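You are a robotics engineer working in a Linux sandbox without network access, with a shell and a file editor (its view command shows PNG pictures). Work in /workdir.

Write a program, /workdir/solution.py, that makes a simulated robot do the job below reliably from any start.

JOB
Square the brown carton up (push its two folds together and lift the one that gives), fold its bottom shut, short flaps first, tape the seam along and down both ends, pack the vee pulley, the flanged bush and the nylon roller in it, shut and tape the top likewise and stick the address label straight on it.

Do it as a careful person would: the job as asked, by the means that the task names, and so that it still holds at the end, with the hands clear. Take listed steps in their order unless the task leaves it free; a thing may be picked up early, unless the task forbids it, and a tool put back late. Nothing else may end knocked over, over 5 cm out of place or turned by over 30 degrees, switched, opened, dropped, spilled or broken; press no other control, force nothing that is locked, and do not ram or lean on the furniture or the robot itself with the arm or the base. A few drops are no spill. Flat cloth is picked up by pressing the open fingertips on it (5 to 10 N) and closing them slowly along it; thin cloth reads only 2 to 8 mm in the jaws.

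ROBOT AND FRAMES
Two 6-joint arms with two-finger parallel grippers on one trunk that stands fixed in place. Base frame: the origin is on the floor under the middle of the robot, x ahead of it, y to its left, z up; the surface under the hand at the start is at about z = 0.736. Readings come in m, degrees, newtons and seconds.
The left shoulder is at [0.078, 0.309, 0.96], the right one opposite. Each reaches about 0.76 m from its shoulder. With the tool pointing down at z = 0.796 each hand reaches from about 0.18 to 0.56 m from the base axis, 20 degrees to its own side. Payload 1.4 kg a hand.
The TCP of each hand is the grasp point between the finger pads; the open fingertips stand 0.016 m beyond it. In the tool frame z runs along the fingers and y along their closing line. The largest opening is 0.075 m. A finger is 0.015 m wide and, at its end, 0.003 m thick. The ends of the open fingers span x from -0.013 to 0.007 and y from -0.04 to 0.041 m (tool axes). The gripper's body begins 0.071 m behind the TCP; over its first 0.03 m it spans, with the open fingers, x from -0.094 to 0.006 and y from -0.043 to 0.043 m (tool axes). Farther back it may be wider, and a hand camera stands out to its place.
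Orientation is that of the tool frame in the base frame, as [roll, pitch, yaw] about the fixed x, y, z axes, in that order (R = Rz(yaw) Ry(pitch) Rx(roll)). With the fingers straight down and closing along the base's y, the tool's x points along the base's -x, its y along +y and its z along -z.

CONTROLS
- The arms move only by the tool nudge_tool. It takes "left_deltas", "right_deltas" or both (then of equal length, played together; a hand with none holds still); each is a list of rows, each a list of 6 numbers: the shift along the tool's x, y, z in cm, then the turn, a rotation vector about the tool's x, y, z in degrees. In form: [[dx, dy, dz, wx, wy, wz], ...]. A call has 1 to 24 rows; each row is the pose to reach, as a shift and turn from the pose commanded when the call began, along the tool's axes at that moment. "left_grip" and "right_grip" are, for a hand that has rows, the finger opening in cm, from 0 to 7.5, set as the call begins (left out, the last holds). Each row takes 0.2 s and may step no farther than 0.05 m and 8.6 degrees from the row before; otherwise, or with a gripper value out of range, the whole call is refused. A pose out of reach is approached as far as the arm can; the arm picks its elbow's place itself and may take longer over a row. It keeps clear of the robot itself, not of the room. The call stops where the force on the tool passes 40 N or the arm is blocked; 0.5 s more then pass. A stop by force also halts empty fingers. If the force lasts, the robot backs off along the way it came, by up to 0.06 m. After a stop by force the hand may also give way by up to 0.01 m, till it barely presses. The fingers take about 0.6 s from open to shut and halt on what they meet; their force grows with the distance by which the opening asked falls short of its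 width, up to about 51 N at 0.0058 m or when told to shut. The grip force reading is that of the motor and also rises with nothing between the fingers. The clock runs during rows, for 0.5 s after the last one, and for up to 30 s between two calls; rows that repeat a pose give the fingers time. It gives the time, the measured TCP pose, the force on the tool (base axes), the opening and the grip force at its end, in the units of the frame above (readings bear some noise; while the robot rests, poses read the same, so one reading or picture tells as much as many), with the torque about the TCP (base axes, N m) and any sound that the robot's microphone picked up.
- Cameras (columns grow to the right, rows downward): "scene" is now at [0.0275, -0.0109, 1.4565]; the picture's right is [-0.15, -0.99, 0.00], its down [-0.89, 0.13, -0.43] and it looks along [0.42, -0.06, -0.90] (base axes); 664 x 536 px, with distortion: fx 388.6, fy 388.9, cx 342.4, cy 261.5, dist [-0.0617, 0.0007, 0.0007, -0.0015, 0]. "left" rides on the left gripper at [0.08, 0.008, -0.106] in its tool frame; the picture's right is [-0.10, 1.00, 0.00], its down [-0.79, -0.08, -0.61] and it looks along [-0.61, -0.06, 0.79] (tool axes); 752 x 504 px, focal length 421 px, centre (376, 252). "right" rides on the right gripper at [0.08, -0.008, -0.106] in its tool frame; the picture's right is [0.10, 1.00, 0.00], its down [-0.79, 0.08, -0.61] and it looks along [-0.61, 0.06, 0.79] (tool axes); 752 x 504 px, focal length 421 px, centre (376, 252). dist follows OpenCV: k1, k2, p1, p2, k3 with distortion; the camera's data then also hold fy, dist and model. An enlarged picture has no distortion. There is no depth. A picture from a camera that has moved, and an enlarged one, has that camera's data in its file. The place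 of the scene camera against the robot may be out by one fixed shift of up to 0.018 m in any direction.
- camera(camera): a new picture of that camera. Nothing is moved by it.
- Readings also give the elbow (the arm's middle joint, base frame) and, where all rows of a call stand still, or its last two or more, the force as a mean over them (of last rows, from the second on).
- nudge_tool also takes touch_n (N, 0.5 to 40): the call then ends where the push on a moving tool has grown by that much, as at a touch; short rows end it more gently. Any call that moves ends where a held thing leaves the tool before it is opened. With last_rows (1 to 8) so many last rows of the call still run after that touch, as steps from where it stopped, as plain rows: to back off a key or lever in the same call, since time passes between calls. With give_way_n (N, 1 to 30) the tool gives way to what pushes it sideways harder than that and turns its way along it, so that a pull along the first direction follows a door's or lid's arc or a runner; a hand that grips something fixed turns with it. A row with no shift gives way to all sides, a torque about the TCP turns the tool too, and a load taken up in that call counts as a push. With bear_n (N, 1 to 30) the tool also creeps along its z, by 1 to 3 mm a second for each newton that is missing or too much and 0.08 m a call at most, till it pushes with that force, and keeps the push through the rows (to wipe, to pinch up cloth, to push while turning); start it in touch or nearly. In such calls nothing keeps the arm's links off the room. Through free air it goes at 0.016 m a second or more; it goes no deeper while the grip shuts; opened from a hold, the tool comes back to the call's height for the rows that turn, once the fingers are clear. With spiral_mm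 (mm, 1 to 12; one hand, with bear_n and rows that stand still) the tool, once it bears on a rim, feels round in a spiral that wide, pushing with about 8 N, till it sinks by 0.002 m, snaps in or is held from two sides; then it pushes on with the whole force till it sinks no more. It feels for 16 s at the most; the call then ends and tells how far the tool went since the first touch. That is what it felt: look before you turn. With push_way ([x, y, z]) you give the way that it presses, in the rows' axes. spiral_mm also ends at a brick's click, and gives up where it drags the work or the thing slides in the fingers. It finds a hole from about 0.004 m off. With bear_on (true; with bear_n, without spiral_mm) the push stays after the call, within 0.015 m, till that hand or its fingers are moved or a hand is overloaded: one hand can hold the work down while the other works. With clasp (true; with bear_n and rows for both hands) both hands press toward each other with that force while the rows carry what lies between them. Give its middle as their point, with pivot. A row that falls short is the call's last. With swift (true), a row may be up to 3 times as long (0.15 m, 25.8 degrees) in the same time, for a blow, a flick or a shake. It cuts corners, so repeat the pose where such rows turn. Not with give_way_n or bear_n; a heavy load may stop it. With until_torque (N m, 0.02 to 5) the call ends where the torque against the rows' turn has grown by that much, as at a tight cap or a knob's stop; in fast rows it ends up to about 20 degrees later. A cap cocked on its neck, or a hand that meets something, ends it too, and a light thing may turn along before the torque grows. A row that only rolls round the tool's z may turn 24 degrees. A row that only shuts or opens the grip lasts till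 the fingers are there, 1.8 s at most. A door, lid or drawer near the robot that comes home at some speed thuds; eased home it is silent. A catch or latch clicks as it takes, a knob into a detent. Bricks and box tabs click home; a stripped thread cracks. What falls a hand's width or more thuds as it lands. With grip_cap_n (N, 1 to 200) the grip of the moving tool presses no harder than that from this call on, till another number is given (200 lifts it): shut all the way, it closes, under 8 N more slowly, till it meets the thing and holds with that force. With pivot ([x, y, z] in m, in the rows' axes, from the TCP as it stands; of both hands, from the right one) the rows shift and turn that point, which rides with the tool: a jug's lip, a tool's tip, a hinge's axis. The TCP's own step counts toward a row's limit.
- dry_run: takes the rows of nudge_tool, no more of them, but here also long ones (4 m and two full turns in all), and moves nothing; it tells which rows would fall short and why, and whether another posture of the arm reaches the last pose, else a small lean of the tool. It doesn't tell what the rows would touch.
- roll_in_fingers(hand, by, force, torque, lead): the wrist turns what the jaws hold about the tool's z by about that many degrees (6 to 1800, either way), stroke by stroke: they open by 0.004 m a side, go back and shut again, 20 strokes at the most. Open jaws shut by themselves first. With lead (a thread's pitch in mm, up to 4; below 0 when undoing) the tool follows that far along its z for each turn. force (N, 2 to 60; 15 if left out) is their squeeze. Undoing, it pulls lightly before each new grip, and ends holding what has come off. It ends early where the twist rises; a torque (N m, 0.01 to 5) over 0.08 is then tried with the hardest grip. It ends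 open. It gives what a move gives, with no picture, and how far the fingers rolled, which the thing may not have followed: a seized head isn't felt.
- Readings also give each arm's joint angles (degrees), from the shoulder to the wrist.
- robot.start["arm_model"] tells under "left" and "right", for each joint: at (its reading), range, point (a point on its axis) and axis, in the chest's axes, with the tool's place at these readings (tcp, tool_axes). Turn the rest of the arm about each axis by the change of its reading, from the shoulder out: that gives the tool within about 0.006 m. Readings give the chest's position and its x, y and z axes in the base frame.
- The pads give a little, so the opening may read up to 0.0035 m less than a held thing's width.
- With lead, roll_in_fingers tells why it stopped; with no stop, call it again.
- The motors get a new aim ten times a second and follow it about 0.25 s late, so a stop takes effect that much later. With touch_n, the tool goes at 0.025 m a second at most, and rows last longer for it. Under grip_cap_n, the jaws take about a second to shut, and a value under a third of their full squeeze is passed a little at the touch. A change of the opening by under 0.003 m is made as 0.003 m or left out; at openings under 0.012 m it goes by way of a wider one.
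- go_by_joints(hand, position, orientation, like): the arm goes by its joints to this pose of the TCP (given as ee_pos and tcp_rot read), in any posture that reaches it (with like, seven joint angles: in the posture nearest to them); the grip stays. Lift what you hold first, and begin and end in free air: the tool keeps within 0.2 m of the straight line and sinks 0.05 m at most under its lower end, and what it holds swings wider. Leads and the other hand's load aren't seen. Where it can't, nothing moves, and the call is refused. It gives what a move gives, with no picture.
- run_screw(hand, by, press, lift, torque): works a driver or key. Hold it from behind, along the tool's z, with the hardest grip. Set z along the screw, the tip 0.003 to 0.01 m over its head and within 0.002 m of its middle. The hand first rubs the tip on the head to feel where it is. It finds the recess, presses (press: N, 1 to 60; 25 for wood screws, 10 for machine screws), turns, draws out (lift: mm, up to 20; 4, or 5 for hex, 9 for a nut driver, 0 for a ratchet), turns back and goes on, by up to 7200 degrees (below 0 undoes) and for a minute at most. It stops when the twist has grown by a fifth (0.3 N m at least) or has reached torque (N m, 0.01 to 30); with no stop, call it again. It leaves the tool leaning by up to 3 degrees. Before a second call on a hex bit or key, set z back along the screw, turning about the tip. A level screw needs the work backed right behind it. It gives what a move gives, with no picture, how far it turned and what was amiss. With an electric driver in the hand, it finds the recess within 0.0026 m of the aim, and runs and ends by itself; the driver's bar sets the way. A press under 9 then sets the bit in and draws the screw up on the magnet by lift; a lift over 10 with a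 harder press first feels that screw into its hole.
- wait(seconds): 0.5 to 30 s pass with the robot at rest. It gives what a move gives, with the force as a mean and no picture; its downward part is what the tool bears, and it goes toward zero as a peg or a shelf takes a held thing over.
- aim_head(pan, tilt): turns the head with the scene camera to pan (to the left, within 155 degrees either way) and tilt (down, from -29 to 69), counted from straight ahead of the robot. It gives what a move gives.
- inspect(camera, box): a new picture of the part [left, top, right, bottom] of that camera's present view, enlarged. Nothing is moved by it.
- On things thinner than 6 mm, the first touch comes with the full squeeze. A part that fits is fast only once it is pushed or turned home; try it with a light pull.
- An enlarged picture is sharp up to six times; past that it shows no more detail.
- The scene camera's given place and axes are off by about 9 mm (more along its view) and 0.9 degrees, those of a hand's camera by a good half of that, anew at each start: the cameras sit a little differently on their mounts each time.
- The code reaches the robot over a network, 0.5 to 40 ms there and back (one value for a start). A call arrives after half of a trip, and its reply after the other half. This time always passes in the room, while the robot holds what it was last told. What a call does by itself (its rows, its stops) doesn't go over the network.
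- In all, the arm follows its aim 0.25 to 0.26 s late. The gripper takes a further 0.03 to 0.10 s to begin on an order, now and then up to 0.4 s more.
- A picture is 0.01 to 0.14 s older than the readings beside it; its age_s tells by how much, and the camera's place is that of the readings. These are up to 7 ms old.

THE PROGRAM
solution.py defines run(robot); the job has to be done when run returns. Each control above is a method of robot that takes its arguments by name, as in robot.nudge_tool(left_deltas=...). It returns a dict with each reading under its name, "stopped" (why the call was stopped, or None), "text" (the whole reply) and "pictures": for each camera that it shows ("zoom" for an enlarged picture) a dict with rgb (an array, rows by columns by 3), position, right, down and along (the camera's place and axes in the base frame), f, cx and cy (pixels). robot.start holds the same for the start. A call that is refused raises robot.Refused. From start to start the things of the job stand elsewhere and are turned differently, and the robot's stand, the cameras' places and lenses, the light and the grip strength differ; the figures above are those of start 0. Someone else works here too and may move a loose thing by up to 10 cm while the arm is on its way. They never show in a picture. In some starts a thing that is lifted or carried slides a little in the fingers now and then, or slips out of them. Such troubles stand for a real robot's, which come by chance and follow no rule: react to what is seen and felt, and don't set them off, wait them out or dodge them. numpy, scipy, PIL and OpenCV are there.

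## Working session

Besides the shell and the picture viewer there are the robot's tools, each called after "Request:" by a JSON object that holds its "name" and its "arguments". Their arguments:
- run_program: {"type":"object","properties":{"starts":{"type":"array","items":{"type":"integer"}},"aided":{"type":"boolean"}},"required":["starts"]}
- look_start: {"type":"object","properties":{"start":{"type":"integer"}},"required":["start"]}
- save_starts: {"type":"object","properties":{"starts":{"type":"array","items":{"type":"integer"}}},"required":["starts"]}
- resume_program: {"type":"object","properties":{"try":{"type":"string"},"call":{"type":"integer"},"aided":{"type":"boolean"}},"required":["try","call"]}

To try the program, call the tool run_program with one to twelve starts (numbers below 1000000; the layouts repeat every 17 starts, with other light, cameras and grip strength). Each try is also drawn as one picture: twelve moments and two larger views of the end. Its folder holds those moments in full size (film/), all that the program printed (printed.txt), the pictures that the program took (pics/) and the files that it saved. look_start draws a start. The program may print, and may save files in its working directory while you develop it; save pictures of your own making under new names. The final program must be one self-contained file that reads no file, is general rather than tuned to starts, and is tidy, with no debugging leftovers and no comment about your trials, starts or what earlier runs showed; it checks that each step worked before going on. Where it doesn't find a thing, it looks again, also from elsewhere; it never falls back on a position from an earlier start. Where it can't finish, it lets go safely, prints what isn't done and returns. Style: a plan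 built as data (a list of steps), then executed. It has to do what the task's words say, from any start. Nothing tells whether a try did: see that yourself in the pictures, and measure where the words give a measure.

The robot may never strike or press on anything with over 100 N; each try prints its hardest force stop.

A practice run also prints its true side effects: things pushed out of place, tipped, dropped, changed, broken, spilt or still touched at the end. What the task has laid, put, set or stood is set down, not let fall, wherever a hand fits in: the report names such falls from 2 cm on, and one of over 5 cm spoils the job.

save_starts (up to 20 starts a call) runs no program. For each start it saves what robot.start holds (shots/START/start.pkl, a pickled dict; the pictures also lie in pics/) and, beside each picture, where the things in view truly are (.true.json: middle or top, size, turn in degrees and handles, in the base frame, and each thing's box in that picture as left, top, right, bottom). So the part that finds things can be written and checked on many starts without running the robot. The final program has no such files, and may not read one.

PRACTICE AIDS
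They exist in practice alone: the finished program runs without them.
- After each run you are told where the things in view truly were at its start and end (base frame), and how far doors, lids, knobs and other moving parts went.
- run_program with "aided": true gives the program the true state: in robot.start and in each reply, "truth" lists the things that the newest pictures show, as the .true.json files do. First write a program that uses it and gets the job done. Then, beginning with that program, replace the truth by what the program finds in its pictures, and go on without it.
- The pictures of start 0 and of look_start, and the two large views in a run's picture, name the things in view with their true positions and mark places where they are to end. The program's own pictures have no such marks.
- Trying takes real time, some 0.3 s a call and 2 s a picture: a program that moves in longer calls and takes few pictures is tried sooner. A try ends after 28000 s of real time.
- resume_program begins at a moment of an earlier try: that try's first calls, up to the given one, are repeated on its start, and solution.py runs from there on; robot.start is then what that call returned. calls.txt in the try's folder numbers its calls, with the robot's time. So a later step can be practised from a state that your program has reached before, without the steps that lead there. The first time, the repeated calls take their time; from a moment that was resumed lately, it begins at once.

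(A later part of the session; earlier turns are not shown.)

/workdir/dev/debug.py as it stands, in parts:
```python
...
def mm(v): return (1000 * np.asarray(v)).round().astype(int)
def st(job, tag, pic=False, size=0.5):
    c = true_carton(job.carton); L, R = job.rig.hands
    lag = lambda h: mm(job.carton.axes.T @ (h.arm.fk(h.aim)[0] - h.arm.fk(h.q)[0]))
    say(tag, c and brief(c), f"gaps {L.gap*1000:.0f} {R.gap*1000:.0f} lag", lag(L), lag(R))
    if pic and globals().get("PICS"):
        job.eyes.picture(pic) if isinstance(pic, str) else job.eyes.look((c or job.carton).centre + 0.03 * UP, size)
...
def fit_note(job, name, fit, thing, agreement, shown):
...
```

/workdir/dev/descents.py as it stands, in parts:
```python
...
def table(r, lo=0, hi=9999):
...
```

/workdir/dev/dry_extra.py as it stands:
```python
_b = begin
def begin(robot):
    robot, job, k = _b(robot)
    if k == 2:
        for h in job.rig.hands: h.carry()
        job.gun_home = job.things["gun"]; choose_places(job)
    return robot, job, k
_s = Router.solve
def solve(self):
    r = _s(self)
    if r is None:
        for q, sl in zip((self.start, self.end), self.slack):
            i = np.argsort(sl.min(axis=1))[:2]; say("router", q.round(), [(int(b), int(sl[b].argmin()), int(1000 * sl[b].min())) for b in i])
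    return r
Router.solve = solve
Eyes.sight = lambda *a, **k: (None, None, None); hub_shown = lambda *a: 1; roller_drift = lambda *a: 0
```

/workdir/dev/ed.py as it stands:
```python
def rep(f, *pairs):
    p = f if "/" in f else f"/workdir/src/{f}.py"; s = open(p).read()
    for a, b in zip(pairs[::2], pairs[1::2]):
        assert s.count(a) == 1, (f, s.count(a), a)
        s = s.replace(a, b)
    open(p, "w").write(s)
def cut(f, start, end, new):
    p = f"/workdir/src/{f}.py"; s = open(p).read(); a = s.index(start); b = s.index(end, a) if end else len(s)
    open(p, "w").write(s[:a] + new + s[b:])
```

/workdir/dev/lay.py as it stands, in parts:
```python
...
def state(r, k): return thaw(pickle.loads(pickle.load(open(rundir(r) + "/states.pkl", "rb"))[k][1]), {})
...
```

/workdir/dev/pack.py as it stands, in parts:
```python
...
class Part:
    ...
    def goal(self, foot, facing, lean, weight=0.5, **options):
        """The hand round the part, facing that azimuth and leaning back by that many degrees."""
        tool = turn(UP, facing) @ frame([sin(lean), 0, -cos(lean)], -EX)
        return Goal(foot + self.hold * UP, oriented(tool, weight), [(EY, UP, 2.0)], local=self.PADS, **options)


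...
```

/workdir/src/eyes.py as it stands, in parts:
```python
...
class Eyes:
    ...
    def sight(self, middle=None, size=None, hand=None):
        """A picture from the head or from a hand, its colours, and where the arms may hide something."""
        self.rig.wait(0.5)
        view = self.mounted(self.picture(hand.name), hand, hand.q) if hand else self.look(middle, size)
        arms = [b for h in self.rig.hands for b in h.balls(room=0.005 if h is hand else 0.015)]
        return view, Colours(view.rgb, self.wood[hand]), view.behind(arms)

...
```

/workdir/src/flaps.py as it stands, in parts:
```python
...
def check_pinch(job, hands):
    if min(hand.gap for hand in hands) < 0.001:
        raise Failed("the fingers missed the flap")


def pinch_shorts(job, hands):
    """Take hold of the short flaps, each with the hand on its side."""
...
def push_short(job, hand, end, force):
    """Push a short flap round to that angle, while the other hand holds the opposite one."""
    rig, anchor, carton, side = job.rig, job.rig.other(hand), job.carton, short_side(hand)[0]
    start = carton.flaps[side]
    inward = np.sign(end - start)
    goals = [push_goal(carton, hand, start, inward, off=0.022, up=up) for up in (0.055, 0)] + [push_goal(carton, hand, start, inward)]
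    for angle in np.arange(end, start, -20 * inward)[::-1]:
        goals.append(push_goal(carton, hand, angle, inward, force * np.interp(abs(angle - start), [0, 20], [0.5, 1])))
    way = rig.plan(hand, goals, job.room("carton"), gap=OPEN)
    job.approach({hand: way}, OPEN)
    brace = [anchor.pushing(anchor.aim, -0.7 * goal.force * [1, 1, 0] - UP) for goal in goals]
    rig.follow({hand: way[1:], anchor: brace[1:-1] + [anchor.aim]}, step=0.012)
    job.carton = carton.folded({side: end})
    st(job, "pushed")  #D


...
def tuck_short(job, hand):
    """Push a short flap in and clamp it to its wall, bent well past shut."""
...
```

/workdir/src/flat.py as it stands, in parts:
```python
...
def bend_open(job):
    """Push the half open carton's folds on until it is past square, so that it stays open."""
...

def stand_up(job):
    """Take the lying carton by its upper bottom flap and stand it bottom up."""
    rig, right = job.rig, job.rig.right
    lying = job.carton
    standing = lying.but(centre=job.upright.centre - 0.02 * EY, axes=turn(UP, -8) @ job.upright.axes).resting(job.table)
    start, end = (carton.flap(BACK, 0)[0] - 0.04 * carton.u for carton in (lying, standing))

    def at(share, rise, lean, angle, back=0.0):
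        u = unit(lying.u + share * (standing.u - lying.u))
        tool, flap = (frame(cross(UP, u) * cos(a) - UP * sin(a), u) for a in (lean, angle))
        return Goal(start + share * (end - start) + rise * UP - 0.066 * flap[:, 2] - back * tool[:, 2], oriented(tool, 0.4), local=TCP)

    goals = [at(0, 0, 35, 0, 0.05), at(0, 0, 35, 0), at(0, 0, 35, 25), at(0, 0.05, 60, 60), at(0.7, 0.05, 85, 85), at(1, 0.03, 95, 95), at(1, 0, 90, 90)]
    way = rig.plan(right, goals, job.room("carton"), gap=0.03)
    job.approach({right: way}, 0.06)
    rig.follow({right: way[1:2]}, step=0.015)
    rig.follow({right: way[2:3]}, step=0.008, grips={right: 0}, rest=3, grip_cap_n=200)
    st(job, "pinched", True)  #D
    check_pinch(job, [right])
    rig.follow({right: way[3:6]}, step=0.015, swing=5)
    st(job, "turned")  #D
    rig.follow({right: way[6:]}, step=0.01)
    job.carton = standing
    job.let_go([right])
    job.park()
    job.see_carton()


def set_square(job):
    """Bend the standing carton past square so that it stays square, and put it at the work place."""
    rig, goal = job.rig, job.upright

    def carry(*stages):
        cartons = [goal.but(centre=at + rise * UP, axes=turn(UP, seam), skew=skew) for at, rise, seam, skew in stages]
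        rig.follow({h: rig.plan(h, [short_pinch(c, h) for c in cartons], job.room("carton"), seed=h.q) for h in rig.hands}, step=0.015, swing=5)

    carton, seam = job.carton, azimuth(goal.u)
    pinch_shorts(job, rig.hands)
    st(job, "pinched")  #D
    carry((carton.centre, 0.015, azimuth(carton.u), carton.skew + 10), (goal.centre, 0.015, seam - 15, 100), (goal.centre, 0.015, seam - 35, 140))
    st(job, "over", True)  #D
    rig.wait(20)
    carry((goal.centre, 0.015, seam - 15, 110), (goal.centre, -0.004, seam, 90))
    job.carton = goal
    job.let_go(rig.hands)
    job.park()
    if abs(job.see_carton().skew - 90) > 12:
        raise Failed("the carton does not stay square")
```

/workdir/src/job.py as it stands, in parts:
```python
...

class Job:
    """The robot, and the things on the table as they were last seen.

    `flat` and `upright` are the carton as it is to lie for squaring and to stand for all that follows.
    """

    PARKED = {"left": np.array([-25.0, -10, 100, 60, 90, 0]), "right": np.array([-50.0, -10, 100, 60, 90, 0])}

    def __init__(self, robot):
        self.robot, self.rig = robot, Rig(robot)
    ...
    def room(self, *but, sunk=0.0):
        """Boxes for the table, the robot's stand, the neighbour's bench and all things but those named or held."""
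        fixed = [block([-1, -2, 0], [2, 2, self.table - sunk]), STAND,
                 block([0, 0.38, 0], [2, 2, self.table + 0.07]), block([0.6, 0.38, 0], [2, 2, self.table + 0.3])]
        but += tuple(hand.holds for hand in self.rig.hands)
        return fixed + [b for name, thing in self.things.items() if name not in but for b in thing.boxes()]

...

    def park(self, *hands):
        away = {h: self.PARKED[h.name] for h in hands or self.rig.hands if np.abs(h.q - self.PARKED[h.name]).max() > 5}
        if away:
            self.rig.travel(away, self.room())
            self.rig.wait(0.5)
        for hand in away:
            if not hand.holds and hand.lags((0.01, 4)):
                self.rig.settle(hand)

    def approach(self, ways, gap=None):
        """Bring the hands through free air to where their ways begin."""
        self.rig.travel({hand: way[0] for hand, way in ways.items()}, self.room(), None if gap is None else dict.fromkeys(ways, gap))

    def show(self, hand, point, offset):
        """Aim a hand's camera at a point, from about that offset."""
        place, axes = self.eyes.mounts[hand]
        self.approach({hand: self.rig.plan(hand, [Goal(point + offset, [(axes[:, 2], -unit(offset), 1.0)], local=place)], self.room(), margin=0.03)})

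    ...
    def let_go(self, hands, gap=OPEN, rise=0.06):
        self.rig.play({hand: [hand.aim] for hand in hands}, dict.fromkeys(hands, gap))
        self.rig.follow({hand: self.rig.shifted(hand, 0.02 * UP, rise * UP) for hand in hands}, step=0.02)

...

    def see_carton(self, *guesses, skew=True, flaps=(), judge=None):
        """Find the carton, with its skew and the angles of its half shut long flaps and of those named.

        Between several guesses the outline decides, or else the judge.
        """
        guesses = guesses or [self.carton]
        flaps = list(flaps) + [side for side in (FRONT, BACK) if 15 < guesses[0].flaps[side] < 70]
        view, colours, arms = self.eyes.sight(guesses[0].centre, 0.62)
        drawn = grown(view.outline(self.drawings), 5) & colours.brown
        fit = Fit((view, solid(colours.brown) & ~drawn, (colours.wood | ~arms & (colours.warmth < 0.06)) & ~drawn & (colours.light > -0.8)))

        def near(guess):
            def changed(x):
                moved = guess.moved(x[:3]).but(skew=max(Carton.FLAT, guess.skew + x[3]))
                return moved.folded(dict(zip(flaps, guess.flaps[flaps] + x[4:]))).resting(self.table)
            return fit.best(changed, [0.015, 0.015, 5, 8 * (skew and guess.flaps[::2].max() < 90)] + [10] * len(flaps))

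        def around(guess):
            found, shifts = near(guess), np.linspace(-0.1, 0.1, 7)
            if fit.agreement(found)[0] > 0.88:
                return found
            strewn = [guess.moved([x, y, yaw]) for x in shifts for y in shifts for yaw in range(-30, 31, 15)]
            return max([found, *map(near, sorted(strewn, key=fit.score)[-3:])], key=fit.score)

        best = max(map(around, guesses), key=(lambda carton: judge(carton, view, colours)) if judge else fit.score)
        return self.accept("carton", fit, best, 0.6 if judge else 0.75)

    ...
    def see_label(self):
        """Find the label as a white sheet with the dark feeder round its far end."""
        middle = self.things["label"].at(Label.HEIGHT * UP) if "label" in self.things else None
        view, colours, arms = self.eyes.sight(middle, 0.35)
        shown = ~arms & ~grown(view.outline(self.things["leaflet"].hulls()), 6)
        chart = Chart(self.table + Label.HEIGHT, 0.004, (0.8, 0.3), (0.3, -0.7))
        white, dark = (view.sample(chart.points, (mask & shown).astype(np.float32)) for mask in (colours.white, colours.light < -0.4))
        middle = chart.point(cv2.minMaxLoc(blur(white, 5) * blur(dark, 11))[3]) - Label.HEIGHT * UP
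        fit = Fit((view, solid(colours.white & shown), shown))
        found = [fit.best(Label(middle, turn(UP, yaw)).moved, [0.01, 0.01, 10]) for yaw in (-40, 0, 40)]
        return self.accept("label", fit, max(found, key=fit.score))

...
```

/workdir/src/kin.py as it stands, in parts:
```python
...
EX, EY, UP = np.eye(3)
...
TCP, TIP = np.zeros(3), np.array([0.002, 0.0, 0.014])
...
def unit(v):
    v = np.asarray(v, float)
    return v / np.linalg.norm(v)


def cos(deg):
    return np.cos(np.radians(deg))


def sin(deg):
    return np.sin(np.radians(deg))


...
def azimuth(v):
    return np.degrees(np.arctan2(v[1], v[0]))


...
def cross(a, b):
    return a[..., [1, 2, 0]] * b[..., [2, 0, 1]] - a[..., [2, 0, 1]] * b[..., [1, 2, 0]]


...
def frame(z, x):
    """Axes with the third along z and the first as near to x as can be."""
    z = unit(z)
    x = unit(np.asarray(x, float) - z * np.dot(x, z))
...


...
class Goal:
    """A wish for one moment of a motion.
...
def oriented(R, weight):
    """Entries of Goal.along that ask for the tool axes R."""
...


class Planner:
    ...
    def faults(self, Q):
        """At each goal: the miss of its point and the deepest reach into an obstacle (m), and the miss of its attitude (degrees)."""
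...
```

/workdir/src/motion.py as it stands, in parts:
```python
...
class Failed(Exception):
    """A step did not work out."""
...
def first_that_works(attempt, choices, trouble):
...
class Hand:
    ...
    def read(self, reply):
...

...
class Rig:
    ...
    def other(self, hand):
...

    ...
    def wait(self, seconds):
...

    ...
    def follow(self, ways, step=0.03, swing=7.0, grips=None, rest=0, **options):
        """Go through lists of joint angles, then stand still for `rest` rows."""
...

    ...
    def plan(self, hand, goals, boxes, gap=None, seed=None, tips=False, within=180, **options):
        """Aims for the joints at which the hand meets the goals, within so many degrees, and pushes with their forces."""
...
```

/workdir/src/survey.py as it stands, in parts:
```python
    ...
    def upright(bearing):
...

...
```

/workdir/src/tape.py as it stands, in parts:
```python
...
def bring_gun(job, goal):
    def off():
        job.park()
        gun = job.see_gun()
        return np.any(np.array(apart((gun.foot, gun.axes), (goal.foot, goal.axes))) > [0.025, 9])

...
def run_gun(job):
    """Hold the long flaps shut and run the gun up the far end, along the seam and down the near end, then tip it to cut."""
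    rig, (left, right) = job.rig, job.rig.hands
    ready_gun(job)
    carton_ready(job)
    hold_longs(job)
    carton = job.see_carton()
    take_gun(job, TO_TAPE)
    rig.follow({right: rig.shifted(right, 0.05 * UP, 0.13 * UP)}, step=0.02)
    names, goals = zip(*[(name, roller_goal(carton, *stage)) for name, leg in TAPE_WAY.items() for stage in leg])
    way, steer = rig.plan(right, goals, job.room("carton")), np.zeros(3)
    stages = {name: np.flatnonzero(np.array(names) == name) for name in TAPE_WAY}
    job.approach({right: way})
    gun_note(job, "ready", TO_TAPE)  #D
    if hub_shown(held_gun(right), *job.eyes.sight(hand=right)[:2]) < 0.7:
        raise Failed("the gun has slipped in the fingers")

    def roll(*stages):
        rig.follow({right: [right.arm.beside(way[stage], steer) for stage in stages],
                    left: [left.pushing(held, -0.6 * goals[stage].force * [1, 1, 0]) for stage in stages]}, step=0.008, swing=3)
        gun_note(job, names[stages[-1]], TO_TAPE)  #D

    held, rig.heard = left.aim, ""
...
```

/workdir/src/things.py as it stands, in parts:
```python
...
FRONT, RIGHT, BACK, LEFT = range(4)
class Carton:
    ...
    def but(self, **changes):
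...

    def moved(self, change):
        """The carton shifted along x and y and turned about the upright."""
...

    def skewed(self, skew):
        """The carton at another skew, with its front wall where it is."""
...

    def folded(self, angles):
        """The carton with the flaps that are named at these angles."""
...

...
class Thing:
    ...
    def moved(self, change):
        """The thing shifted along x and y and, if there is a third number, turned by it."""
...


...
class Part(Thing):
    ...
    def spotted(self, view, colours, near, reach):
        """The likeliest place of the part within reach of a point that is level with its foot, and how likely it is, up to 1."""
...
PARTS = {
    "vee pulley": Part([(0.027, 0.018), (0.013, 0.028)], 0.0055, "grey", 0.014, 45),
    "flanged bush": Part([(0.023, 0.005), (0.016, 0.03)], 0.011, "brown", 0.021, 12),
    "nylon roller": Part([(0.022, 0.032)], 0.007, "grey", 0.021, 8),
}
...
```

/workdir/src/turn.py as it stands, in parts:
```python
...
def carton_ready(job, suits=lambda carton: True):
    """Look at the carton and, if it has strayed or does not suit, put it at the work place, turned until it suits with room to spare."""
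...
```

```bash
cd /workdir && cat dev/lay.py && cat dev/dry.py && for r in runs/06[89]_* runs/07[89]_*; do echo -n "$r "; grep -h " turned " $r/say.txt | head -1| cut -c1-150; echo; done | grep turned
```

```text
import sys, json, glob, pickle
sys.path.insert(0, "/workdir/dev")
import build
exec(compile(build.source(), "src", "exec"))
def layout(s):
    T = {}
    for f in sorted(glob.glob(f"/workdir/shots/{s}/**/*.true.json", recursive=True)):
        d = json.load(open(f)); d = d if isinstance(d, list) else d.get("things", d)
        T.update({t["name"]: t for t in d})
    return T
import os
from PIL import Image
os.path.exists("/workdir/my/a.png") and os.remove("/workdir/my/a.png")
def rundir(r):
    n, _, s = str(r).partition("_")
    return sorted(glob.glob(f"/workdir/runs/{int(n):03d}_start{s or '*'}"))[0]
def state(r, k): return thaw(pickle.loads(pickle.load(open(rundir(r) + "/states.pkl", "rb"))[k][1]), {})
def logof(r): return pickle.load(open(rundir(r) + "/log.pkl", "rb"))
def pic(r, n):
    f = glob.glob(rundir(r) + f"/p{n:04d}_*.png")[0]
    d = json.load(open(f[:-3] + "json")); d["rgb"] = np.array(Image.open(f).convert("RGB")); return d
def save(im, name="a"): Image.fromarray(im).save(f"/workdir/my/{name}.png")
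class Replay:
    """Serves one saved picture and the readings before it."""
    Refused = Exception
    def __init__(self, r, n):
        self.r = [x for k, _, _, x in logof(r) if k == n - 1][0]; self.start = self.r; self.p = pic(r, n); self.t = [x for k, _, _, x in logof(r) if k == n][0]
    def wait(self, **k): return self.r
    def camera(self, camera, **k): return {**self.t, "pictures": {camera: self.p, "zoom": self.p}}
    inspect = camera
def replay(job, r, n):
    global DRY, LOUD
    DRY = LOUD = True; job.robot = job.rig.robot = job.eyes.robot = Spy(Replay(r, n), n - 2); return job
#!/usr/bin/env python3
"""dry.py RUN_START:STEP ... : kinematic stand-in from that step on"""
exec(open("/workdir/dev/lay.py").read())
DRY = True
os.makedirs("/tmp/dry", exist_ok=True); os.chdir("/tmp/dry")
D0 = pickle.load(open("/workdir/shots/6/start.pkl", "rb")); JOBS = []
class Fake:
    class Refused(Exception): pass
    start = {k: v for k, v in D0.items() if k != "truth"}; t = 0; close = 1
    def __getattr__(self, name):
        def call(**kw):
            job = JOBS[-1]; rig = job.rig; o = {k: v for k, v in self.start.items() if k in STD}; o.update(stopped=None, pictures={})
            if name == "nudge_tool": self.t += 0.5 + 0.2 * max(len(kw.get(h + "_deltas", [])) for h in ("left", "right"))
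            if name == "wait": self.t += kw["seconds"]
            o["clock"] = self.t; rig.heard = "snap"; fr = [f.function for f in __import__("inspect").stack(0)]
            for h in rig.hands:
                if h.opening > 0: h.fake = h.opening
                elif h.name + "_grip" in kw:
                    near = min((np.linalg.norm(h.place() - t.foot), t.width) for t in [t for t in job.things.values() if isinstance(t, Part)] + [PARTS["vee pulley"]])
                    h.fake = 0.022 if "take_gun" in fr else near[1] if "pick" in fr else 0.002
                o[h.name + "_joint angles"] = np.insert(h.aim, 2, 0); o[h.name + "_finger_gap"] = getattr(h, "fake", OPEN)
            d = rig.between(rig.left.aim, rig.right.aim)
            if d < 0.019: say("ARMS CLOSE", mm(d), fr[3:6])
            return o
        return call
def begin(robot):
    robot = Spy(robot); JOBS.append(state(*ARG)); return robot, JOBS[-1], ARG[1]
Job.see_carton = lambda self, *g, **k: self.carton
Job.see_gun = lambda self, *a, **k: self.things["gun"]
Job.see_label = lambda self, *a, **k: self.things["label"]
Job.see_part = lambda self, name, *a, **k: self.things[name]
find_flat_carton = lambda job: job.carton
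Eyes.sight = lambda *a, **k: (None, None, None); hub_shown = lambda *a: 1; roller_drift = lambda *a: 0
check_label = check_label_held = taped = lambda *a: True
PLAN.pop()
st = gun_note = part_note = lambda *a, **k: None
if os.path.exists("/workdir/dev/dry_extra.py"): exec(open("/workdir/dev/dry_extra.py").read())
for a in [a for a in sys.argv[1:] if ":" in a]:
    ARG = a.split(":")[0], int(a.split(":")[1]); LOG.clear(); t = time.time(); f = Fake(); run(f)
    print(a, f"sim {f.t:.0f} cpu {time.time() - t:.0f}", " | ".join(l.split(" ", 1)[1] if "==" not in l else "#" + l.split()[2] for l in LOG if "gap 0" not in l and "touch" not in l and "seated" not in l))
runs/068_start10 196 turned [ 0.477 -0.036  0.891] az=-48 nz=17 th=42 [ 1  0 -1  0] gaps 0 2 lag [ 1 -2  0] [ 4 -9 -1]
runs/068_start8 155 turned [ 0.419 -0.11   0.884] az=-54 nz=15 th=37 [ 0  0 -5  0] gaps 0 3 lag [ 0 -2  1] [ 2 -2 -1]
runs/068_start9 191 turned [ 0.509 -0.028  0.892] az=-42 nz=16 th=54 [ 1 -1  6  0] gaps 0 3 lag [-1  1  0] [  3 -13  -2]
runs/078_start13 179 turned [ 0.472 -0.048  0.883] az=-48 nz=16 th=49 [ 1  0 -1  0] gaps 0 3 lag [0 0 1] [ 1 -8 -1]
runs/078_start14 181 turned [ 0.472 -0.053  0.883] az=-47 nz=15 th=51 [1 0 0 0] gaps 0 3 lag [ 1 -2  0] [ 1 -8  1]
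runs/078_start15 172 turned [ 0.433 -0.092  0.888] az=-53 nz=15 th=49 [ 1  0 -4  0] gaps 0 3 lag [0 0 1] [ 3 -6  0]
runs/078_start16 152 turned [ 0.488 -0.052  0.892] az=-49 nz=19 th=48 [ 0  0 -1  0] gaps 0 2 lag [0 1 2] [  3 -12   3]
runs/079_start11 206 turned [ 0.553 -0.039  0.881] az=-45 nz=31 th=80 [0 0 1 0] gaps 0 2 lag [ 1 -7  3] [ -3 -24  11]
runs/079_start12 167 turned [ 0.506 -0.023  0.9  ] az=-43 nz=17 th=57 [1 0 5 0] gaps 0 3 lag [ 0 -4  3] [  4 -14   2]
runs/079_start7 166 turned [ 0.453 -0.054  0.876] az=-49 nz=18 th=48 [ 1  0 -2  0] gaps 0 3 lag [0 1 2] [ 2 -7 -3]
runs/079_start8 168 turned [ 0.454 -0.079  0.887] az=-50 nz=18 th=34 [ 0  0 -4  0] gaps 0 3 lag [ 0 -1  0] [ 2 -7 -3]
```

```bash
cd /workdir && cat > /tmp/e2.py <<'EOF'
exec(open('/workdir/dev/ed.py').read())
cut('flat', 'def stand_up(job):', 'def set_square', '''def stands(job):
    """Find the opened carton, and tell whether it stands or lies."""
    job.park()
    return job.see_carton(job.carton, job.flat.skewed(55), job.upright.but(skew=55)).n[2] > 0.5


def swing_way(job, standing):
    """The right hand's way to the lying carton's upper flap, up until the carton hangs free, and down so that it tips onto its end."""
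    lying = job.carton
    start, end = (carton.flap(BACK, 0)[0] - 0.04 * carton.u for carton in (lying, standing))

    def at(share, rise, lean, angle, short=0.0, back=0.0):
        u = unit(lying.u + share * (standing.u - lying.u))
        tool, flap = (frame(cross(UP, u) * cos(a) - UP * sin(a), u) for a in (lean, angle))
        crease = start + share * (end - start) + rise * UP - short * cross(UP, u)
        return Goal(crease - 0.055 * flap[:, 2] - back * tool[:, 2], oriented(tool, 0.4), local=TCP)

    stages = [(0, 0, 35, 0, 0, 0.055), (0, 0, 35, 0), (0, 0, 35, 25), (0, 0.06, 60, 60), (0.5, 0.08, 85, 85),
              (1, 0.06, 97, 97, 0.05), (1, 0.035, 97, 97, 0.045), (1, 0.015, 95, 95, 0.015), (1, 0, 90, 90)]
    return job.rig.plan(job.rig.right, [at(*stage) for stage in stages], job.room("carton"), gap=0.03)


def stand_up(job):
    """Take the lying carton by its upper bottom flap and stand it bottom up."""
    rig, right = job.rig, job.rig.right
    if job.retrying and stands(job):
        return
    if job.carton.skew < 40:
        bend_open(job)
    standing = job.upright.but(skew=job.carton.skew).moved([0, -0.02, -8])
    way = swing_way(job, standing)
    job.approach({right: way}, 0.06)
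    rig.follow({right: way[1:2]}, step=0.015)
    rig.follow({right: way[2:3]}, step=0.008, grips={right: 0}, rest=3, grip_cap_n=200)
    st(job, "pinched", True)  #D
    check_pinch(job, [right])
    rig.follow({right: way[3:6]}, step=0.015, swing=5)
    st(job, "turned")  #D
    rig.follow({right: way[6:]}, step=0.01)
    st(job, "stood")  #D
    job.carton = standing
    job.let_go([right])
    if not stands(job):
        raise Failed("the carton has fallen back")


''')
rep('flat', '''    carton, seam = job.carton, azimuth(goal.u)
    pinch_shorts''', '''    job.park()
    carton, seam = job.see_carton(), azimuth(goal.u)
    pinch_shorts''')
EOF
python3 /tmp/e2.py; cat > /tmp/t1.py <<'EOF'
exec(open('/workdir/dev/lay.py').read())
DRY=True
def plan_note(hand, planner, Q, miss, depth):
    f=planner.faults(Q); print(mm(f[0]), mm(f[1]), f[2].round())
for r in "68_8 68_9 68_10 78_13 78_14 78_15 78_16 79_7 79_8 79_11 79_12".split():
    job=state(r,5); print(r, end=" ")
    try: swing_way(job, job.upright.but(skew=job.carton.skew).moved([0, -0.02, -8]))
    except Failed as e: print(e)
EOF
python3 /tmp/t1.py
```

```text
68_8 [0 0 0 0 0 0 0 0 0] [ -21  -23  -46 -131 -124 -125 -122 -115 -110] [ 0.  0.  1.  0.  3. 16. 12.  9.  3.]
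68_9 [0 0 0 0 0 0 0 0 0] [ -15  -30  -53 -131 -115 -101  -96  -83  -76] [ 0.  0.  1.  0.  7. 22. 19. 19. 14.]
68_10 [0 0 0 0 0 0 0 0 0] [ -44  -56  -78 -132 -113 -111 -106  -95  -89] [ 0.  0.  1.  0.  7. 18. 15. 14.  8.]
78_13 [0 0 0 0 0 0 0 0 0] [ -31  -42  -65 -132 -117 -112 -107  -96  -90] [ 0.  0.  1.  0.  7. 18. 15. 13.  8.]
78_14 [0 0 0 0 0 0 0 0 0] [ -33  -44  -65 -132 -116 -111 -106  -95  -89] [ 0.  0.  1.  0.  5. 17. 14. 13.  7.]
78_15 [0 0 0 0 0 0 0 0 0] [ -25  -41  -60 -129 -122 -120 -116 -107 -101] [ 0.  0.  1.  0.  3. 14. 10.  8.  2.]
78_16 [0 0 0 0 0 0 0 0 0] [ -47  -59  -81 -132 -117 -113 -109  -98  -92] [ 0.  0.  1.  0.  8. 20. 17. 15.  9.]
79_7 [0 0 0 0 0 0 0 0 0] [ -21  -31  -52 -132 -118 -114 -110  -99  -94] [ 0.  0.  1.  0.  8. 19. 16. 14.  9.]
79_8 [0 0 0 0 0 0 0 0 0] [ -26  -27  -50 -131 -120 -120 -116 -107 -102] [ 0.  0.  1.  0.  5. 18. 14. 12.  6.]
79_11 [0 0 0 0 0 0 0 0 0] [ -21  -40  -55 -132 -109 -102  -97  -84  -77] [ 0.  0.  1.  0.  6. 19. 16. 15. 10.]
79_12 [0 0 0 0 0 0 0 0 0] [ -38  -52  -74 -132 -113 -103  -98  -85  -79] [ 0.  0.  1.  0.  8. 22. 19. 18. 13.]
```

```bash
cd /workdir && cat > /tmp/e3.py <<'EOF'
exec(open('/workdir/dev/ed.py').read())
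rep('flat', '''(0, 0.06, 60, 60), (0.5, 0.08, 85, 85),
              (1, 0.06, 97, 97, 0.05), (1, 0.035, 97, 97, 0.045), (1, 0.015, 95, 95, 0.015), (1, 0, 90, 90)]''',
'''(0, 0.06, 60, 60), (0.4, 0.08, 85, 85, 0.02),
              (1, 0.06, 92, 92, 0.065), (1, 0.035, 92, 92, 0.055), (1, 0.015, 90, 90, 0.02), (1, 0, 90, 90)]''',
'moved([0, -0.02, -8])', 'moved([0, -0.03, -8])')
EOF
python3 /tmp/e3.py; sed -i 's/-0.02, -8/-0.03, -8/' /tmp/t1.py; python3 /tmp/t1.py; python3 dev/build.py; python3 dev/dry.py 78_15:8 2>&1 | cut -c1-1500
```

```text
68_8 [0 0 0 0 0 0 0 0 0] [ -21  -23  -46 -131 -127 -128 -125 -118 -112] [ 0.  0.  1.  0.  1. 10.  6.  3.  2.]
68_9 [0 0 0 0 0 0 0 0 0] [ -15  -30  -53 -131 -122 -108 -102  -89  -79] [ 0.  0.  1.  0.  4. 15. 12. 12. 13.]
68_10 [0 0 0 0 0 0 0 0 0] [ -44  -56  -78 -132 -119 -116 -111 -100  -91] [ 0.  0.  1.  0.  4. 11.  8.  7.  8.]
78_13 [0 0 0 0 0 0 0 0 0] [ -31  -43  -65 -132 -122 -117 -112 -101  -92] [ 0.  0.  1.  0.  4. 11.  8.  7.  7.]
78_14 [0 0 0 0 0 0 0 0 0] [ -33  -44  -65 -132 -122 -116 -111 -100  -91] [ 0.  0.  1.  0.  3. 10.  7.  6.  7.]
78_15 [0 0 0 0 0 0 0 0 0] [ -25  -41  -60 -129 -126 -124 -120 -110 -103] [0. 0. 1. 0. 1. 7. 3. 1. 1.]
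78_16 [0 0 0 0 0 0 0 0 0] [ -47  -59  -81 -132 -122 -118 -113 -103  -94] [ 0.  0.  1.  0.  6. 13. 10.  8.  9.]
79_7 [0 0 0 0 0 0 0 0 0] [ -21  -31  -52 -132 -123 -119 -114 -104  -95] [ 0.  0.  1.  0.  6. 12.  9.  8.  8.]
79_8 [0 0 0 0 0 0 0 0 0] [ -26  -27  -50 -131 -124 -124 -120 -111 -104] [ 0.  0.  1.  0.  2. 11.  8.  6.  6.]
79_11 [0 0 0 0 0 0 0 0 0] [ -21  -40  -55 -132 -117 -109 -103  -89  -79] [ 0.  0.  1.  0.  3. 11.  9.  8.  9.]
79_12 [0 0 0 0 0 0 0 0 0] [ -38  -52  -74 -132 -120 -110 -104  -91  -81] [ 0.  0.  1.  0.  5. 15. 12. 11. 12.]
78_15:8 sim 791 cpu 11 #8 | #9 | plan left in clasp_ways: miss 0 depth -53 off 21 | #10 | plan left in clasp_ways: miss 0 depth -53 off 21 | #11 | #12 | #13 | plan left in clasp_ways: miss 0 depth -40 off 25 | #14 | #15 | #16 | #17 | #18 | #19 | #20 | plan left in crease_long: miss 1 depth -16 off 20 | #21 | #22 | #23 | label shift [0 0 0] | aside -15 | #24
```

```bash
cd /workdir && cat src/cam.py && sed -n 1,60p src/kin.py && grep -n "see_part\|see_gun\|see_label" src/*.py
```

```text
# ---------------------------------------------------------------- pictures


class View:
    """A picture with its camera's data."""

    def __init__(self, picture):
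        self.rgb = np.asarray(picture["rgb"])
        self.place = np.array(picture["position"], float)
        self.axes = Rot.from_matrix(np.column_stack([picture[key] for key in ("right", "down", "along")])).as_matrix()
        self.K = np.array([[picture["f"], 0, picture["cx"]], [0, picture.get("fy", picture["f"]), picture["cy"]], [0, 0, 1.0]])
        self.dist = np.array(picture.get("dist", np.zeros(5)), float)

    def posed(self, place, axes):
        view = copy.copy(self)
        view.place, view.axes = place, axes
        return view

    def pixel(self, points):
        c = (np.asarray(points, float) - self.place) @ self.axes
        depth = np.maximum(c[..., 2], 0.002)
        x, y = c[..., 0] / depth, c[..., 1] / depth
        if self.dist.any():
            k1, k2, p1, p2, k3 = self.dist
            r2 = np.minimum(x * x + y * y, 3.0)
            k = 1 + r2 * (k1 + r2 * (k2 + r2 * k3)) + (r2 < 3) * 2 * (p1 * y + p2 * x)
            x, y = x * k + p2 * r2, y * k + p1 * r2
        return np.stack([self.K[0, 0] * x + self.K[0, 2], self.K[1, 1] * y + self.K[1, 2]], axis=-1)

    def ray(self, pixels):
        pixels = np.asarray(pixels, float)
        xy = cv2.undistortPoints(pixels.reshape(-1, 1, 2), self.K, self.dist).reshape(-1, 2)
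        return (np.column_stack([xy, np.ones(len(xy))]) @ self.axes.T).reshape(pixels.shape[:-1] + (3,))

    def at_height(self, pixels, z):
        way = self.ray(pixels)
        return self.place + way * ((z - self.place[2]) / way[..., 2:])

    def sample(self, points, image=None):
        """What the picture, or an image made from it, shows at a grid of points; zero outside it."""
        at = np.clip(self.pixel(points), -10, 1e4).astype(np.float32)
        return cv2.remap(self.rgb if image is None else image, at[..., 0], at[..., 1], cv2.INTER_LINEAR)

    def outline(self, hulls):
        """A mask of what these convex bodies cover."""
        mask = np.zeros(self.rgb.shape[:2], np.uint8)
        for hull in hulls:
            cv2.fillConvexPoly(mask, cv2.convexHull(np.round(16 * np.clip(self.pixel(hull), -3000, 3000)).astype(np.int32)), 1, shift=4)
        return mask

    def behind(self, balls):
        """A mask of what these balls hide."""
        hulls = []
        for centre, _, _, radius in balls:
            if (centre - self.place) @ self.axes[:, 2] > radius + 0.005:
                hulls.append(centre + radius * RING @ frame(centre - self.place, self.axes[:, 0]).T)
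        return self.outline(hulls) > 0


class Chart:
    """A level grid of points, to see pictures from above."""

    def __init__(self, height, step=0.00125, x=(0.95, 0.15), y=(0.4, -0.85)):
        self.step, self.corner = step, np.array([x[0], y[0], height])
        self.points = self.point(np.dstack(np.meshgrid(np.arange((y[0] - y[1]) / step), np.arange((x[0] - x[1]) / step))))

    def point(self, pixels):
        return self.corner - self.step * np.asarray(pixels, float) @ [EY, EX]

    def patches(self, mask):
        return [self.point(rim[:, 0]) for rim in rims(mask)]


def oblong(points):
    """Middle, heading, length and width of the least rectangle round level points."""
    middle, sides, angle = cv2.minAreaRect(1000 * points[:, :2].astype(np.float32))
    return np.r_[np.divide(middle, 1000), points[0, 2]], angle + 90 * (sides[0] < sides[1]), max(sides) / 1000, min(sides) / 1000


def blur(image, sigma):
    return cv2.GaussianBlur(image.astype(np.float32), (0, 0), sigma)


def grown(mask, pixels):
    """The mask widened by so many pixels, or narrowed if below zero."""
    disc = cv2.getStructuringElement(cv2.MORPH_ELLIPSE, (2 * abs(pixels) + 1,) * 2)
    return (cv2.dilate if pixels > 0 else cv2.erode)(mask.astype(np.uint8), disc) > 0


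def rims(mask):
    """The outlines of a mask's patches, the largest first."""
    return sorted(cv2.findContours(mask.astype(np.uint8), cv2.RETR_EXTERNAL, cv2.CHAIN_APPROX_NONE)[0], key=cv2.contourArea, reverse=True)


def solid(mask):
    """The mask with its slits and holes filled."""
    return cv2.drawContours(np.zeros(mask.shape, np.uint8), rims(grown(grown(mask, 4), -4)), -1, 1, cv2.FILLED) > 0


def roundness(light, radius):
    """For each pixel, the share of the circle round it that runs along an edge."""
    down, right = np.gradient(blur(light, 1))
    edges = (right + 1j * down) ** 2 / (right ** 2 + down ** 2 + 0.015 ** 2)
    return sum((np.roll(edges, (-round(radius * y), -round(radius * x)), (0, 1)) * (x - 1j * y) ** 2).real for x, y, _ in RING) / len(RING)


def tones(rgb, sigma=1.0):
    """Logarithms of brightness, of red against green and of green against blue."""
    red, green, blue = np.log(blur(rgb, sigma) + 4).transpose(2, 0, 1)
    return np.dstack([green, red - green, green - blue])


class Colours:
    """What each pixel of a picture looks like, judged against the tones of the table's wood."""

    def __init__(self, rgb, wood):
        self.light, red, yellow = (tones(rgb) - wood).transpose(2, 0, 1)
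        self.warmth = red + yellow
        self.wood = (np.abs(self.light) < 0.7) & (np.abs(red) < 0.05) & (yellow > -0.05) & (yellow < 0.09)
        self.grey = self.warmth < -0.09
        self.red = red - yellow > 0.3
        self.brown = (red > 0.075) & (self.warmth > 0.16) & ~self.red
        self.orange = (self.warmth > 0.42) & ~self.red
        self.white = self.grey & (self.light > 0.1)
import copy
import re

import cv2
import numpy as np
from scipy.optimize import least_squares, minimize
from scipy.sparse.csgraph import dijkstra
from scipy.spatial.transform import Rotation as Rot

# ---------------------------------------------------------------- geometry

EX, EY, UP = np.eye(3)
EZ = UP
TCP, TIP = np.zeros(3), np.array([0.002, 0.0, 0.014])
CUBE = np.array([[x, y, z] for x in (-1, 1) for y in (-1, 1) for z in (-1, 1)])
RING = np.array([[np.cos(a), np.sin(a), 0] for a in np.arange(24) * np.pi / 12])


def unit(v):
    v = np.asarray(v, float)
    return v / np.linalg.norm(v)


def cos(deg):
    return np.cos(np.radians(deg))


def sin(deg):
    return np.sin(np.radians(deg))


def heading(deg):
    return np.array([cos(deg), sin(deg), 0.0])


def azimuth(v):
    return np.degrees(np.arctan2(v[1], v[0]))


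def wrap(deg, period=360):
    return (deg + period / 2) % period - period / 2


def cross(a, b):
    return a[..., [1, 2, 0]] * b[..., [2, 0, 1]] - a[..., [2, 0, 1]] * b[..., [1, 2, 0]]


def turn(axis, deg):
    """Rotation matrix about an axis."""
    x, y, z = unit(axis)
    K = np.array([[0, -z, y], [z, 0, -x], [-y, x, 0]])
    return np.eye(3) + sin(deg) * K + (1 - cos(deg)) * K @ K


def rotvec(R):
    return Rot.from_matrix(R).as_rotvec()


def tilted(degrees):
    """Rotation matrix for a rotation vector in degrees."""
src/job.py:116:    def see_gun(self, hand=None):
src/job.py:130:    def see_label(self):
src/job.py:142:    def see_part(self, name, hand=None):
src/label.py:40:    job.see_label()
src/pack.py:24:    if np.linalg.norm(job.see_part(name, hand).foot - part.foot) > 0.015:
src/pack.py:89:    job.see_part(name)
src/pack.py:95:        if elbow_room(job, job.see_part(name).foot) < -0.01:
src/pack.py:101:    along, across, _ = (job.see_part(name).foot - job.carton.centre) @ job.carton.axes
src/survey.py:75:        job.see_gun()
src/survey.py:76:        job.see_label()
src/survey.py:78:        job.see_part(name)
src/tape.py:29:    rig, hand, gun = job.rig, job.rig.right, job.see_gun()
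src/tape.py:76:        gun = job.see_gun()
```

```bash
cd /workdir && cat > /tmp/e4.py <<'EOF'
exec(open('/workdir/dev/ed.py').read())
rep('job', '''class Job:
''', '''def also_from_the_hands(see):
    """Where the head does not find a thing, let each parked hand look over its half of the table."""
    def look(job, *args, **options):
        def from_above(hand):
            job.show(hand, np.array([0.45, 0.17 * hand.side - 0.18, job.table]), np.array([-0.05, 0.06 * hand.side, 0.46]))
            try:
                return see(job, *args, hand=hand, **options)
            finally:
                job.park(hand)

        try:
            if globals().get("BLIND") and all(map(job.parked, job.rig.hands)): raise Failed("blind")  #D
            return see(job, *args, **options)
        except Failed as trouble:
            return first_that_works(from_above, [(hand,) for hand in job.rig.hands if job.parked(hand)], trouble)

    return look


class Job:
''', '''    def park(self, *hands):
        away = {h: self.PARKED[h.name] for h in hands or self.rig.hands if np.abs(h.q - self.PARKED[h.name]).max() > 5}
''', '''    def parked(self, hand):
        return np.abs(hand.q - self.PARKED[hand.name]).max() < 5

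    def park(self, *hands):
        away = {hand: self.PARKED[hand.name] for hand in hands or self.rig.hands if not self.parked(hand)}
''', '''    def see_carton(self, *guesses, skew=True, flaps=(), judge=None):''', '''    @also_from_the_hands
    def see_carton(self, *guesses, skew=True, flaps=(), judge=None, hand=None):''',
'self.eyes.sight(guesses[0].centre, 0.62)', 'self.eyes.sight(guesses[0].centre, 0.62, hand)',
'''    def see_gun(self, hand=None):''', '''    @also_from_the_hands
    def see_gun(self, hand=None):''',
'''    def see_label(self):''', '''    @also_from_the_hands
    def see_label(self, hand=None):''', 'self.eyes.sight(middle, 0.35)', 'self.eyes.sight(middle, 0.35, hand)')
cut('job', '    def see_part(', None, '''    @also_from_the_hands
    def see_part(self, name, hand=None):
        """Find a part where it was, or else anywhere on the table."""
        known = [(self.things[name].foot, 0.14)] if name in self.things else []
        areas = known + [(np.array([0.47, y, self.table]), 0.28) for y in (0.05, -0.45)]
        return first_that_works(self.spot_part, [(name, *area, hand) for area in areas], f"the {name} is not to be seen")

    def spot_part(self, name, near, reach, hand):
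        view, colours, _ = self.eyes.sight(near, 2.3 * reach, hand)
        part, score = PARTS[name].spotted(view, colours, near, reach)
        rival = max(other.spotted(view, colours, part.foot, 0.01)[1] for other in PARTS.values() if other is not PARTS[name])
        fit_note(self, name, None, part, score, rival)  #D
        if score < max(rival - 0.1, 0.4 if hand else 0.5):
            raise Failed(f"the {name} is not where it was")
        self.things[name] = part
        return part
''')
rep('pack', 'job.see_part(name, hand).foot', 'job.spot_part(name, part.foot, 0.03, hand).foot')
rep('flaps', '''    start = carton.flaps[side]
    inward = np.sign(end - start)''', '''    start = np.clip(carton.flaps[side], -70, 20)
    inward = np.sign(end - start)''', '''    carton_ready(job)
    pinch_shorts(job, [right])
    tuck_short(job, left)
    job.let_go([right])
    tuck_short(job, right)
    job.rig.wait(12)
    job.let_go([left, right], 0.055, 0.13)
    job.carton = job.carton.folded({LEFT: 85, RIGHT: 85})
    job.park()
    job.see_carton()
''', '''    if carton_ready(job).flaps[RIGHT] < 45:
        pinch_shorts(job, [right])
        tuck_short(job, left)
        job.let_go([right])
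        tuck_short(job, right)
        job.rig.wait(12)
        job.let_go([left, right], 0.055, 0.13)
    job.carton = job.carton.folded({LEFT: 85, RIGHT: 85})
    job.park()
    if job.see_carton(job.carton, job.carton.folded({RIGHT: 0})).flaps[RIGHT] < 45:
        raise Failed("the short flaps do not stay down")
''')
EOF
python3 /tmp/e4.py; sed -n 1,60p dev/build.py
```

```text
#!/usr/bin/env python3
"""build.py [final] [RUN_START:STEP] [NAME=VALUE ...] [+extra]  -> solution.py"""
import sys, pickle, glob, re, os
ORDER = "kin motion cam eyes things job survey flat flaps tape turn pack label plan".split()
def source(final=False):
    src = "\n\n".join(open(f"/workdir/src/{f}.py").read() for f in ORDER if os.path.exists(f"/workdir/src/{f}.py"))
    if final:
        return "".join(l.replace("  #F", "") for l in src.splitlines(True) if not l.rstrip().endswith("#D"))
    src = "".join(l for l in src.splitlines(True) if not l.rstrip().endswith("#F"))
    return src + "\n\n" + open("/workdir/dev/debug.py").read()
if __name__ == "__main__":
    src = source("final" in sys.argv)
    for a in sys.argv[1:]:
        if "=" in a: src += a + "\n"
        elif a[0] == "+": src += open(f"/workdir/dev/{a[1:]}.py").read()
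        elif ":" in a:
            r, k = a.split(":"); n, _, s = r.partition("_")
            run = sorted(glob.glob(f"/workdir/runs/{int(n):03d}_start{s or '*'}"))[0]
            call, state = pickle.load(open(run + "/states.pkl", "rb"))[int(k)]
            src += f'RESUME = {k}, {call}, "{state.hex()}"\n'
            print("resume", os.path.basename(run), "call", call)
    open("/workdir/solution.py", "w").write(src)
    exec(compile(src, "solution.py", "exec"), {})
```

```bash
cd /workdir && python3 dev/build.py BLIND=1 UNTIL=9
```

```text
(no output)
```

Request:
{"name": "run_program", "arguments": {"starts": [0,11], "aided": true}}

```text
start 0: the program ran to its end; ended at 260 s after 155 calls; force stops 0; side effects: none; picture: runs/080_start0/film.png
truly, at the start (base frame, m): brown carton middle [0.361, -0.171, 0.738], turned -105.0 degrees; vee pulley middle [0.318, 0.02, 0.75], turned -1.0 degrees; brown carton inside top [0.32, -0.159, 0.814], turned -105.0 degrees; flanged bush middle [0.392, 0.043, 0.751], turned -118.0 degrees; nylon roller middle [0.286, 0.132, 0.752], turned 162.0 degrees; address label middle [0.454, 0.148, 0.811], turned -85.0 degrees; brown carton left bottom flap middle [0.289, -0.12, 0.744], turned to 0.0 degrees (shut 90.0, open 0.0); brown carton front bottom flap middle [0.278, -0.148, 0.738], turned to 0.0 degrees (shut 90.0, open 0.0); brown carton left wall middle [0.369, -0.142, 0.744], turned to 2.0 degrees (shut 90.0, open 0.0); top nut middle [0.36, 0.481, 0.743], turned 87.0 degrees; brown carton back bottom flap middle [0.238, -0.292, 0.747], turned to 0.0 degrees (shut 90.0, open 0.0); brown carton back wall middle [0.321, -0.315, 0.747], turned to 178.0 degrees (shut 90.0, open 0.0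); die spring middle [0.463, 0.437, 0.761], turned -93.0 degrees; brown carton left top flap middle [0.448, -0.164, 0.744], turned to 0.0 degrees (shut 90.0, open 0.0); brown carton front top flap middle [0.444, -0.194, 0.738], turned to 0.0 degrees (shut 90.0, open 0.0); brown carton back top flap middle [0.404, -0.338, 0.747], turned to 0.0 degrees (shut 90.0, open 0.0)
truly, at the end (base frame, m): brown carton middle [0.361, -0.171, 0.738], turned -105.0 degrees; vee pulley middle [0.318, 0.02, 0.75], turned -1.0 degrees; brown carton inside top [0.32, -0.159, 0.814], turned -105.0 degrees; flanged bush middle [0.392, 0.043, 0.751], turned -118.0 degrees; nylon roller middle [0.286, 0.132, 0.752], turned 162.0 degrees; address label middle [0.454, 0.148, 0.811], turned -85.0 degrees; red tape gun middle [0.387, -0.553, 0.765], turned 0.0 degrees; brown carton back wall middle [0.321, -0.315, 0.747], turned to 178.0 degrees (shut 90.0, open 0.0); brown carton back bottom flap middle [0.238, -0.292, 0.747], turned to 0.0 degrees (shut 90.0, open 0.0); brown carton back top flap middle [0.404, -0.338, 0.747], turned to 0.0 degrees (shut 90.0, open 0.0); label feeder middle [0.487, 0.151, 0.773], turned -85.0 degrees
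truly, parts that move: brown carton left bottom flap turns from 90 (shut) to 0 (open) degrees: 0 at the start, 0 to 0 on the way, 0 at the end; brown carton front bottom flap turns from 90 (shut) to 0 (open) degrees: 0 at the start, 0 to 0 on the way, 0 at the end; brown carton left wall turns from 90 (shut) to 0 (open) degrees: 2 at the start, 2 to 2 on the way, 2 at the end; brown carton back bottom flap turns from 90 (shut) to 0 (open) degrees: 0 at the start, 0 to 0 on the way, 0 at the end; brown carton back wall turns from 90 (shut) to 0 (open) degrees: 178 at the start, 178 to 178 on the way, 178 at the end; brown carton left top flap turns from 90 (shut) to 0 (open) degrees: 0 at the start, 0 to 0 on the way, 0 at the end; brown carton front top flap turns from 90 (shut) to 0 (open) degrees: 0 at the start, 0 to 0 on the way, 0 at the end; brown carton back top flap turns from 90 (shut) to 0 (open) degrees: 0 at the start, 0 to 0 on the way, 0 at the end
Could not find the things: blind.

start 11: the program ran to its end; ended at 572 s after 339 calls; force stops 0; side effects: none; picture: runs/080_start11/film.png
truly, at the start (base frame, m): brown carton middle [0.49, -0.152, 0.734], turned -104.0 degrees; vee pulley middle [0.536, 0.012, 0.747], turned -84.0 degrees; brown carton inside top [0.45, -0.142, 0.811], turned -104.0 degrees; flanged bush middle [0.382, 0.175, 0.748], turned -149.0 degrees; nylon roller middle [0.461, 0.062, 0.749], turned 162.0 degrees; address label middle [0.643, 0.116, 0.808], turned -96.0 degrees; brown carton back bottom flap middle [0.371, -0.277, 0.743], turned to 0.0 degrees (shut 90.0, open 0.0); brown carton front bottom flap middle [0.407, -0.132, 0.734], turned to 0.0 degrees (shut 90.0, open 0.0); brown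 carton left bottom flap middle [0.417, -0.103, 0.741], turned to 0.0 degrees (shut 90.0, open 0.0); brown carton back wall middle [0.455, -0.298, 0.743], turned to 178.0 degrees (shut 90.0, open 0.0); brown carton left wall middle [0.498, -0.123, 0.741], turned to 2.0 degrees (shut 90.0, open 0.0); brown carton back top flap middle [0.539, -0.318, 0.743], turned to 0.0 degrees (shut 90.0, open 0.0); brown carton front top flap middle [0.574, -0.172, 0.734], turned to 0.0 degrees (shut 90.0, open 0.0); brown carton left top flap middle [0.578, -0.142, 0.741], turned to 0.0 degrees (shut 90.0, open 0.0); top nut middle [0.468, 0.51, 0.74], turned 90.0 degrees; die spring middle [0.573, 0.47, 0.758], turned -90.0 degrees
truly, at the end (base frame, m): brown carton middle [0.49, -0.152, 0.734], turned -104.0 degrees; vee pulley middle [0.536, 0.012, 0.747], turned -84.0 degrees; brown carton inside top [0.45, -0.142, 0.811], turned -104.0 degrees; flanged bush middle [0.382, 0.175, 0.748], turned -149.0 degrees; nylon roller middle [0.461, 0.062, 0.749], turned 162.0 degrees; address label middle [0.643, 0.116, 0.808], turned -96.0 degrees; brown carton back bottom flap middle [0.371, -0.277, 0.743], turned to 0.0 degrees (shut 90.0, open 0.0); red tape gun middle [0.53, -0.519, 0.762], turned 6.0 degrees; brown carton back wall middle [0.455, -0.298, 0.743], turned to 178.0 degrees (shut 90.0, open 0.0)
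truly, parts that move: brown carton back bottom flap turns from 90 (shut) to 0 (open) degrees: 0 at the start, 0 to 0 on the way, 0 at the end; brown carton front bottom flap turns from 90 (shut) to 0 (open) degrees: 0 at the start, 0 to 0 on the way, 0 at the end; brown carton left bottom flap turns from 90 (shut) to 0 (open) degrees: 0 at the start, 0 to 0 on the way, 0 at the end; brown carton back wall turns from 90 (shut) to 0 (open) degrees: 178 at the start, 178 to 178 on the way, 178 at the end; brown carton left wall turns from 90 (shut) to 0 (open) degrees: 2 at the start, 2 to 2 on the way, 2 at the end; brown carton back top flap turns from 90 (shut) to 0 (open) degrees: 0 at the start, 0 to 0 on the way, 0 at the end; brown carton front top flap turns from 90 (shut) to 0 (open) degrees: 0 at the start, 0 to 0 on the way, 0 at the end; brown carton left top flap turns from 90 (shut) to 0 (open) degrees: 0 at the start, 0 to 0 on the way, 0 at the end
Could not make room for the carton: the nylon roller is out of reach.
```

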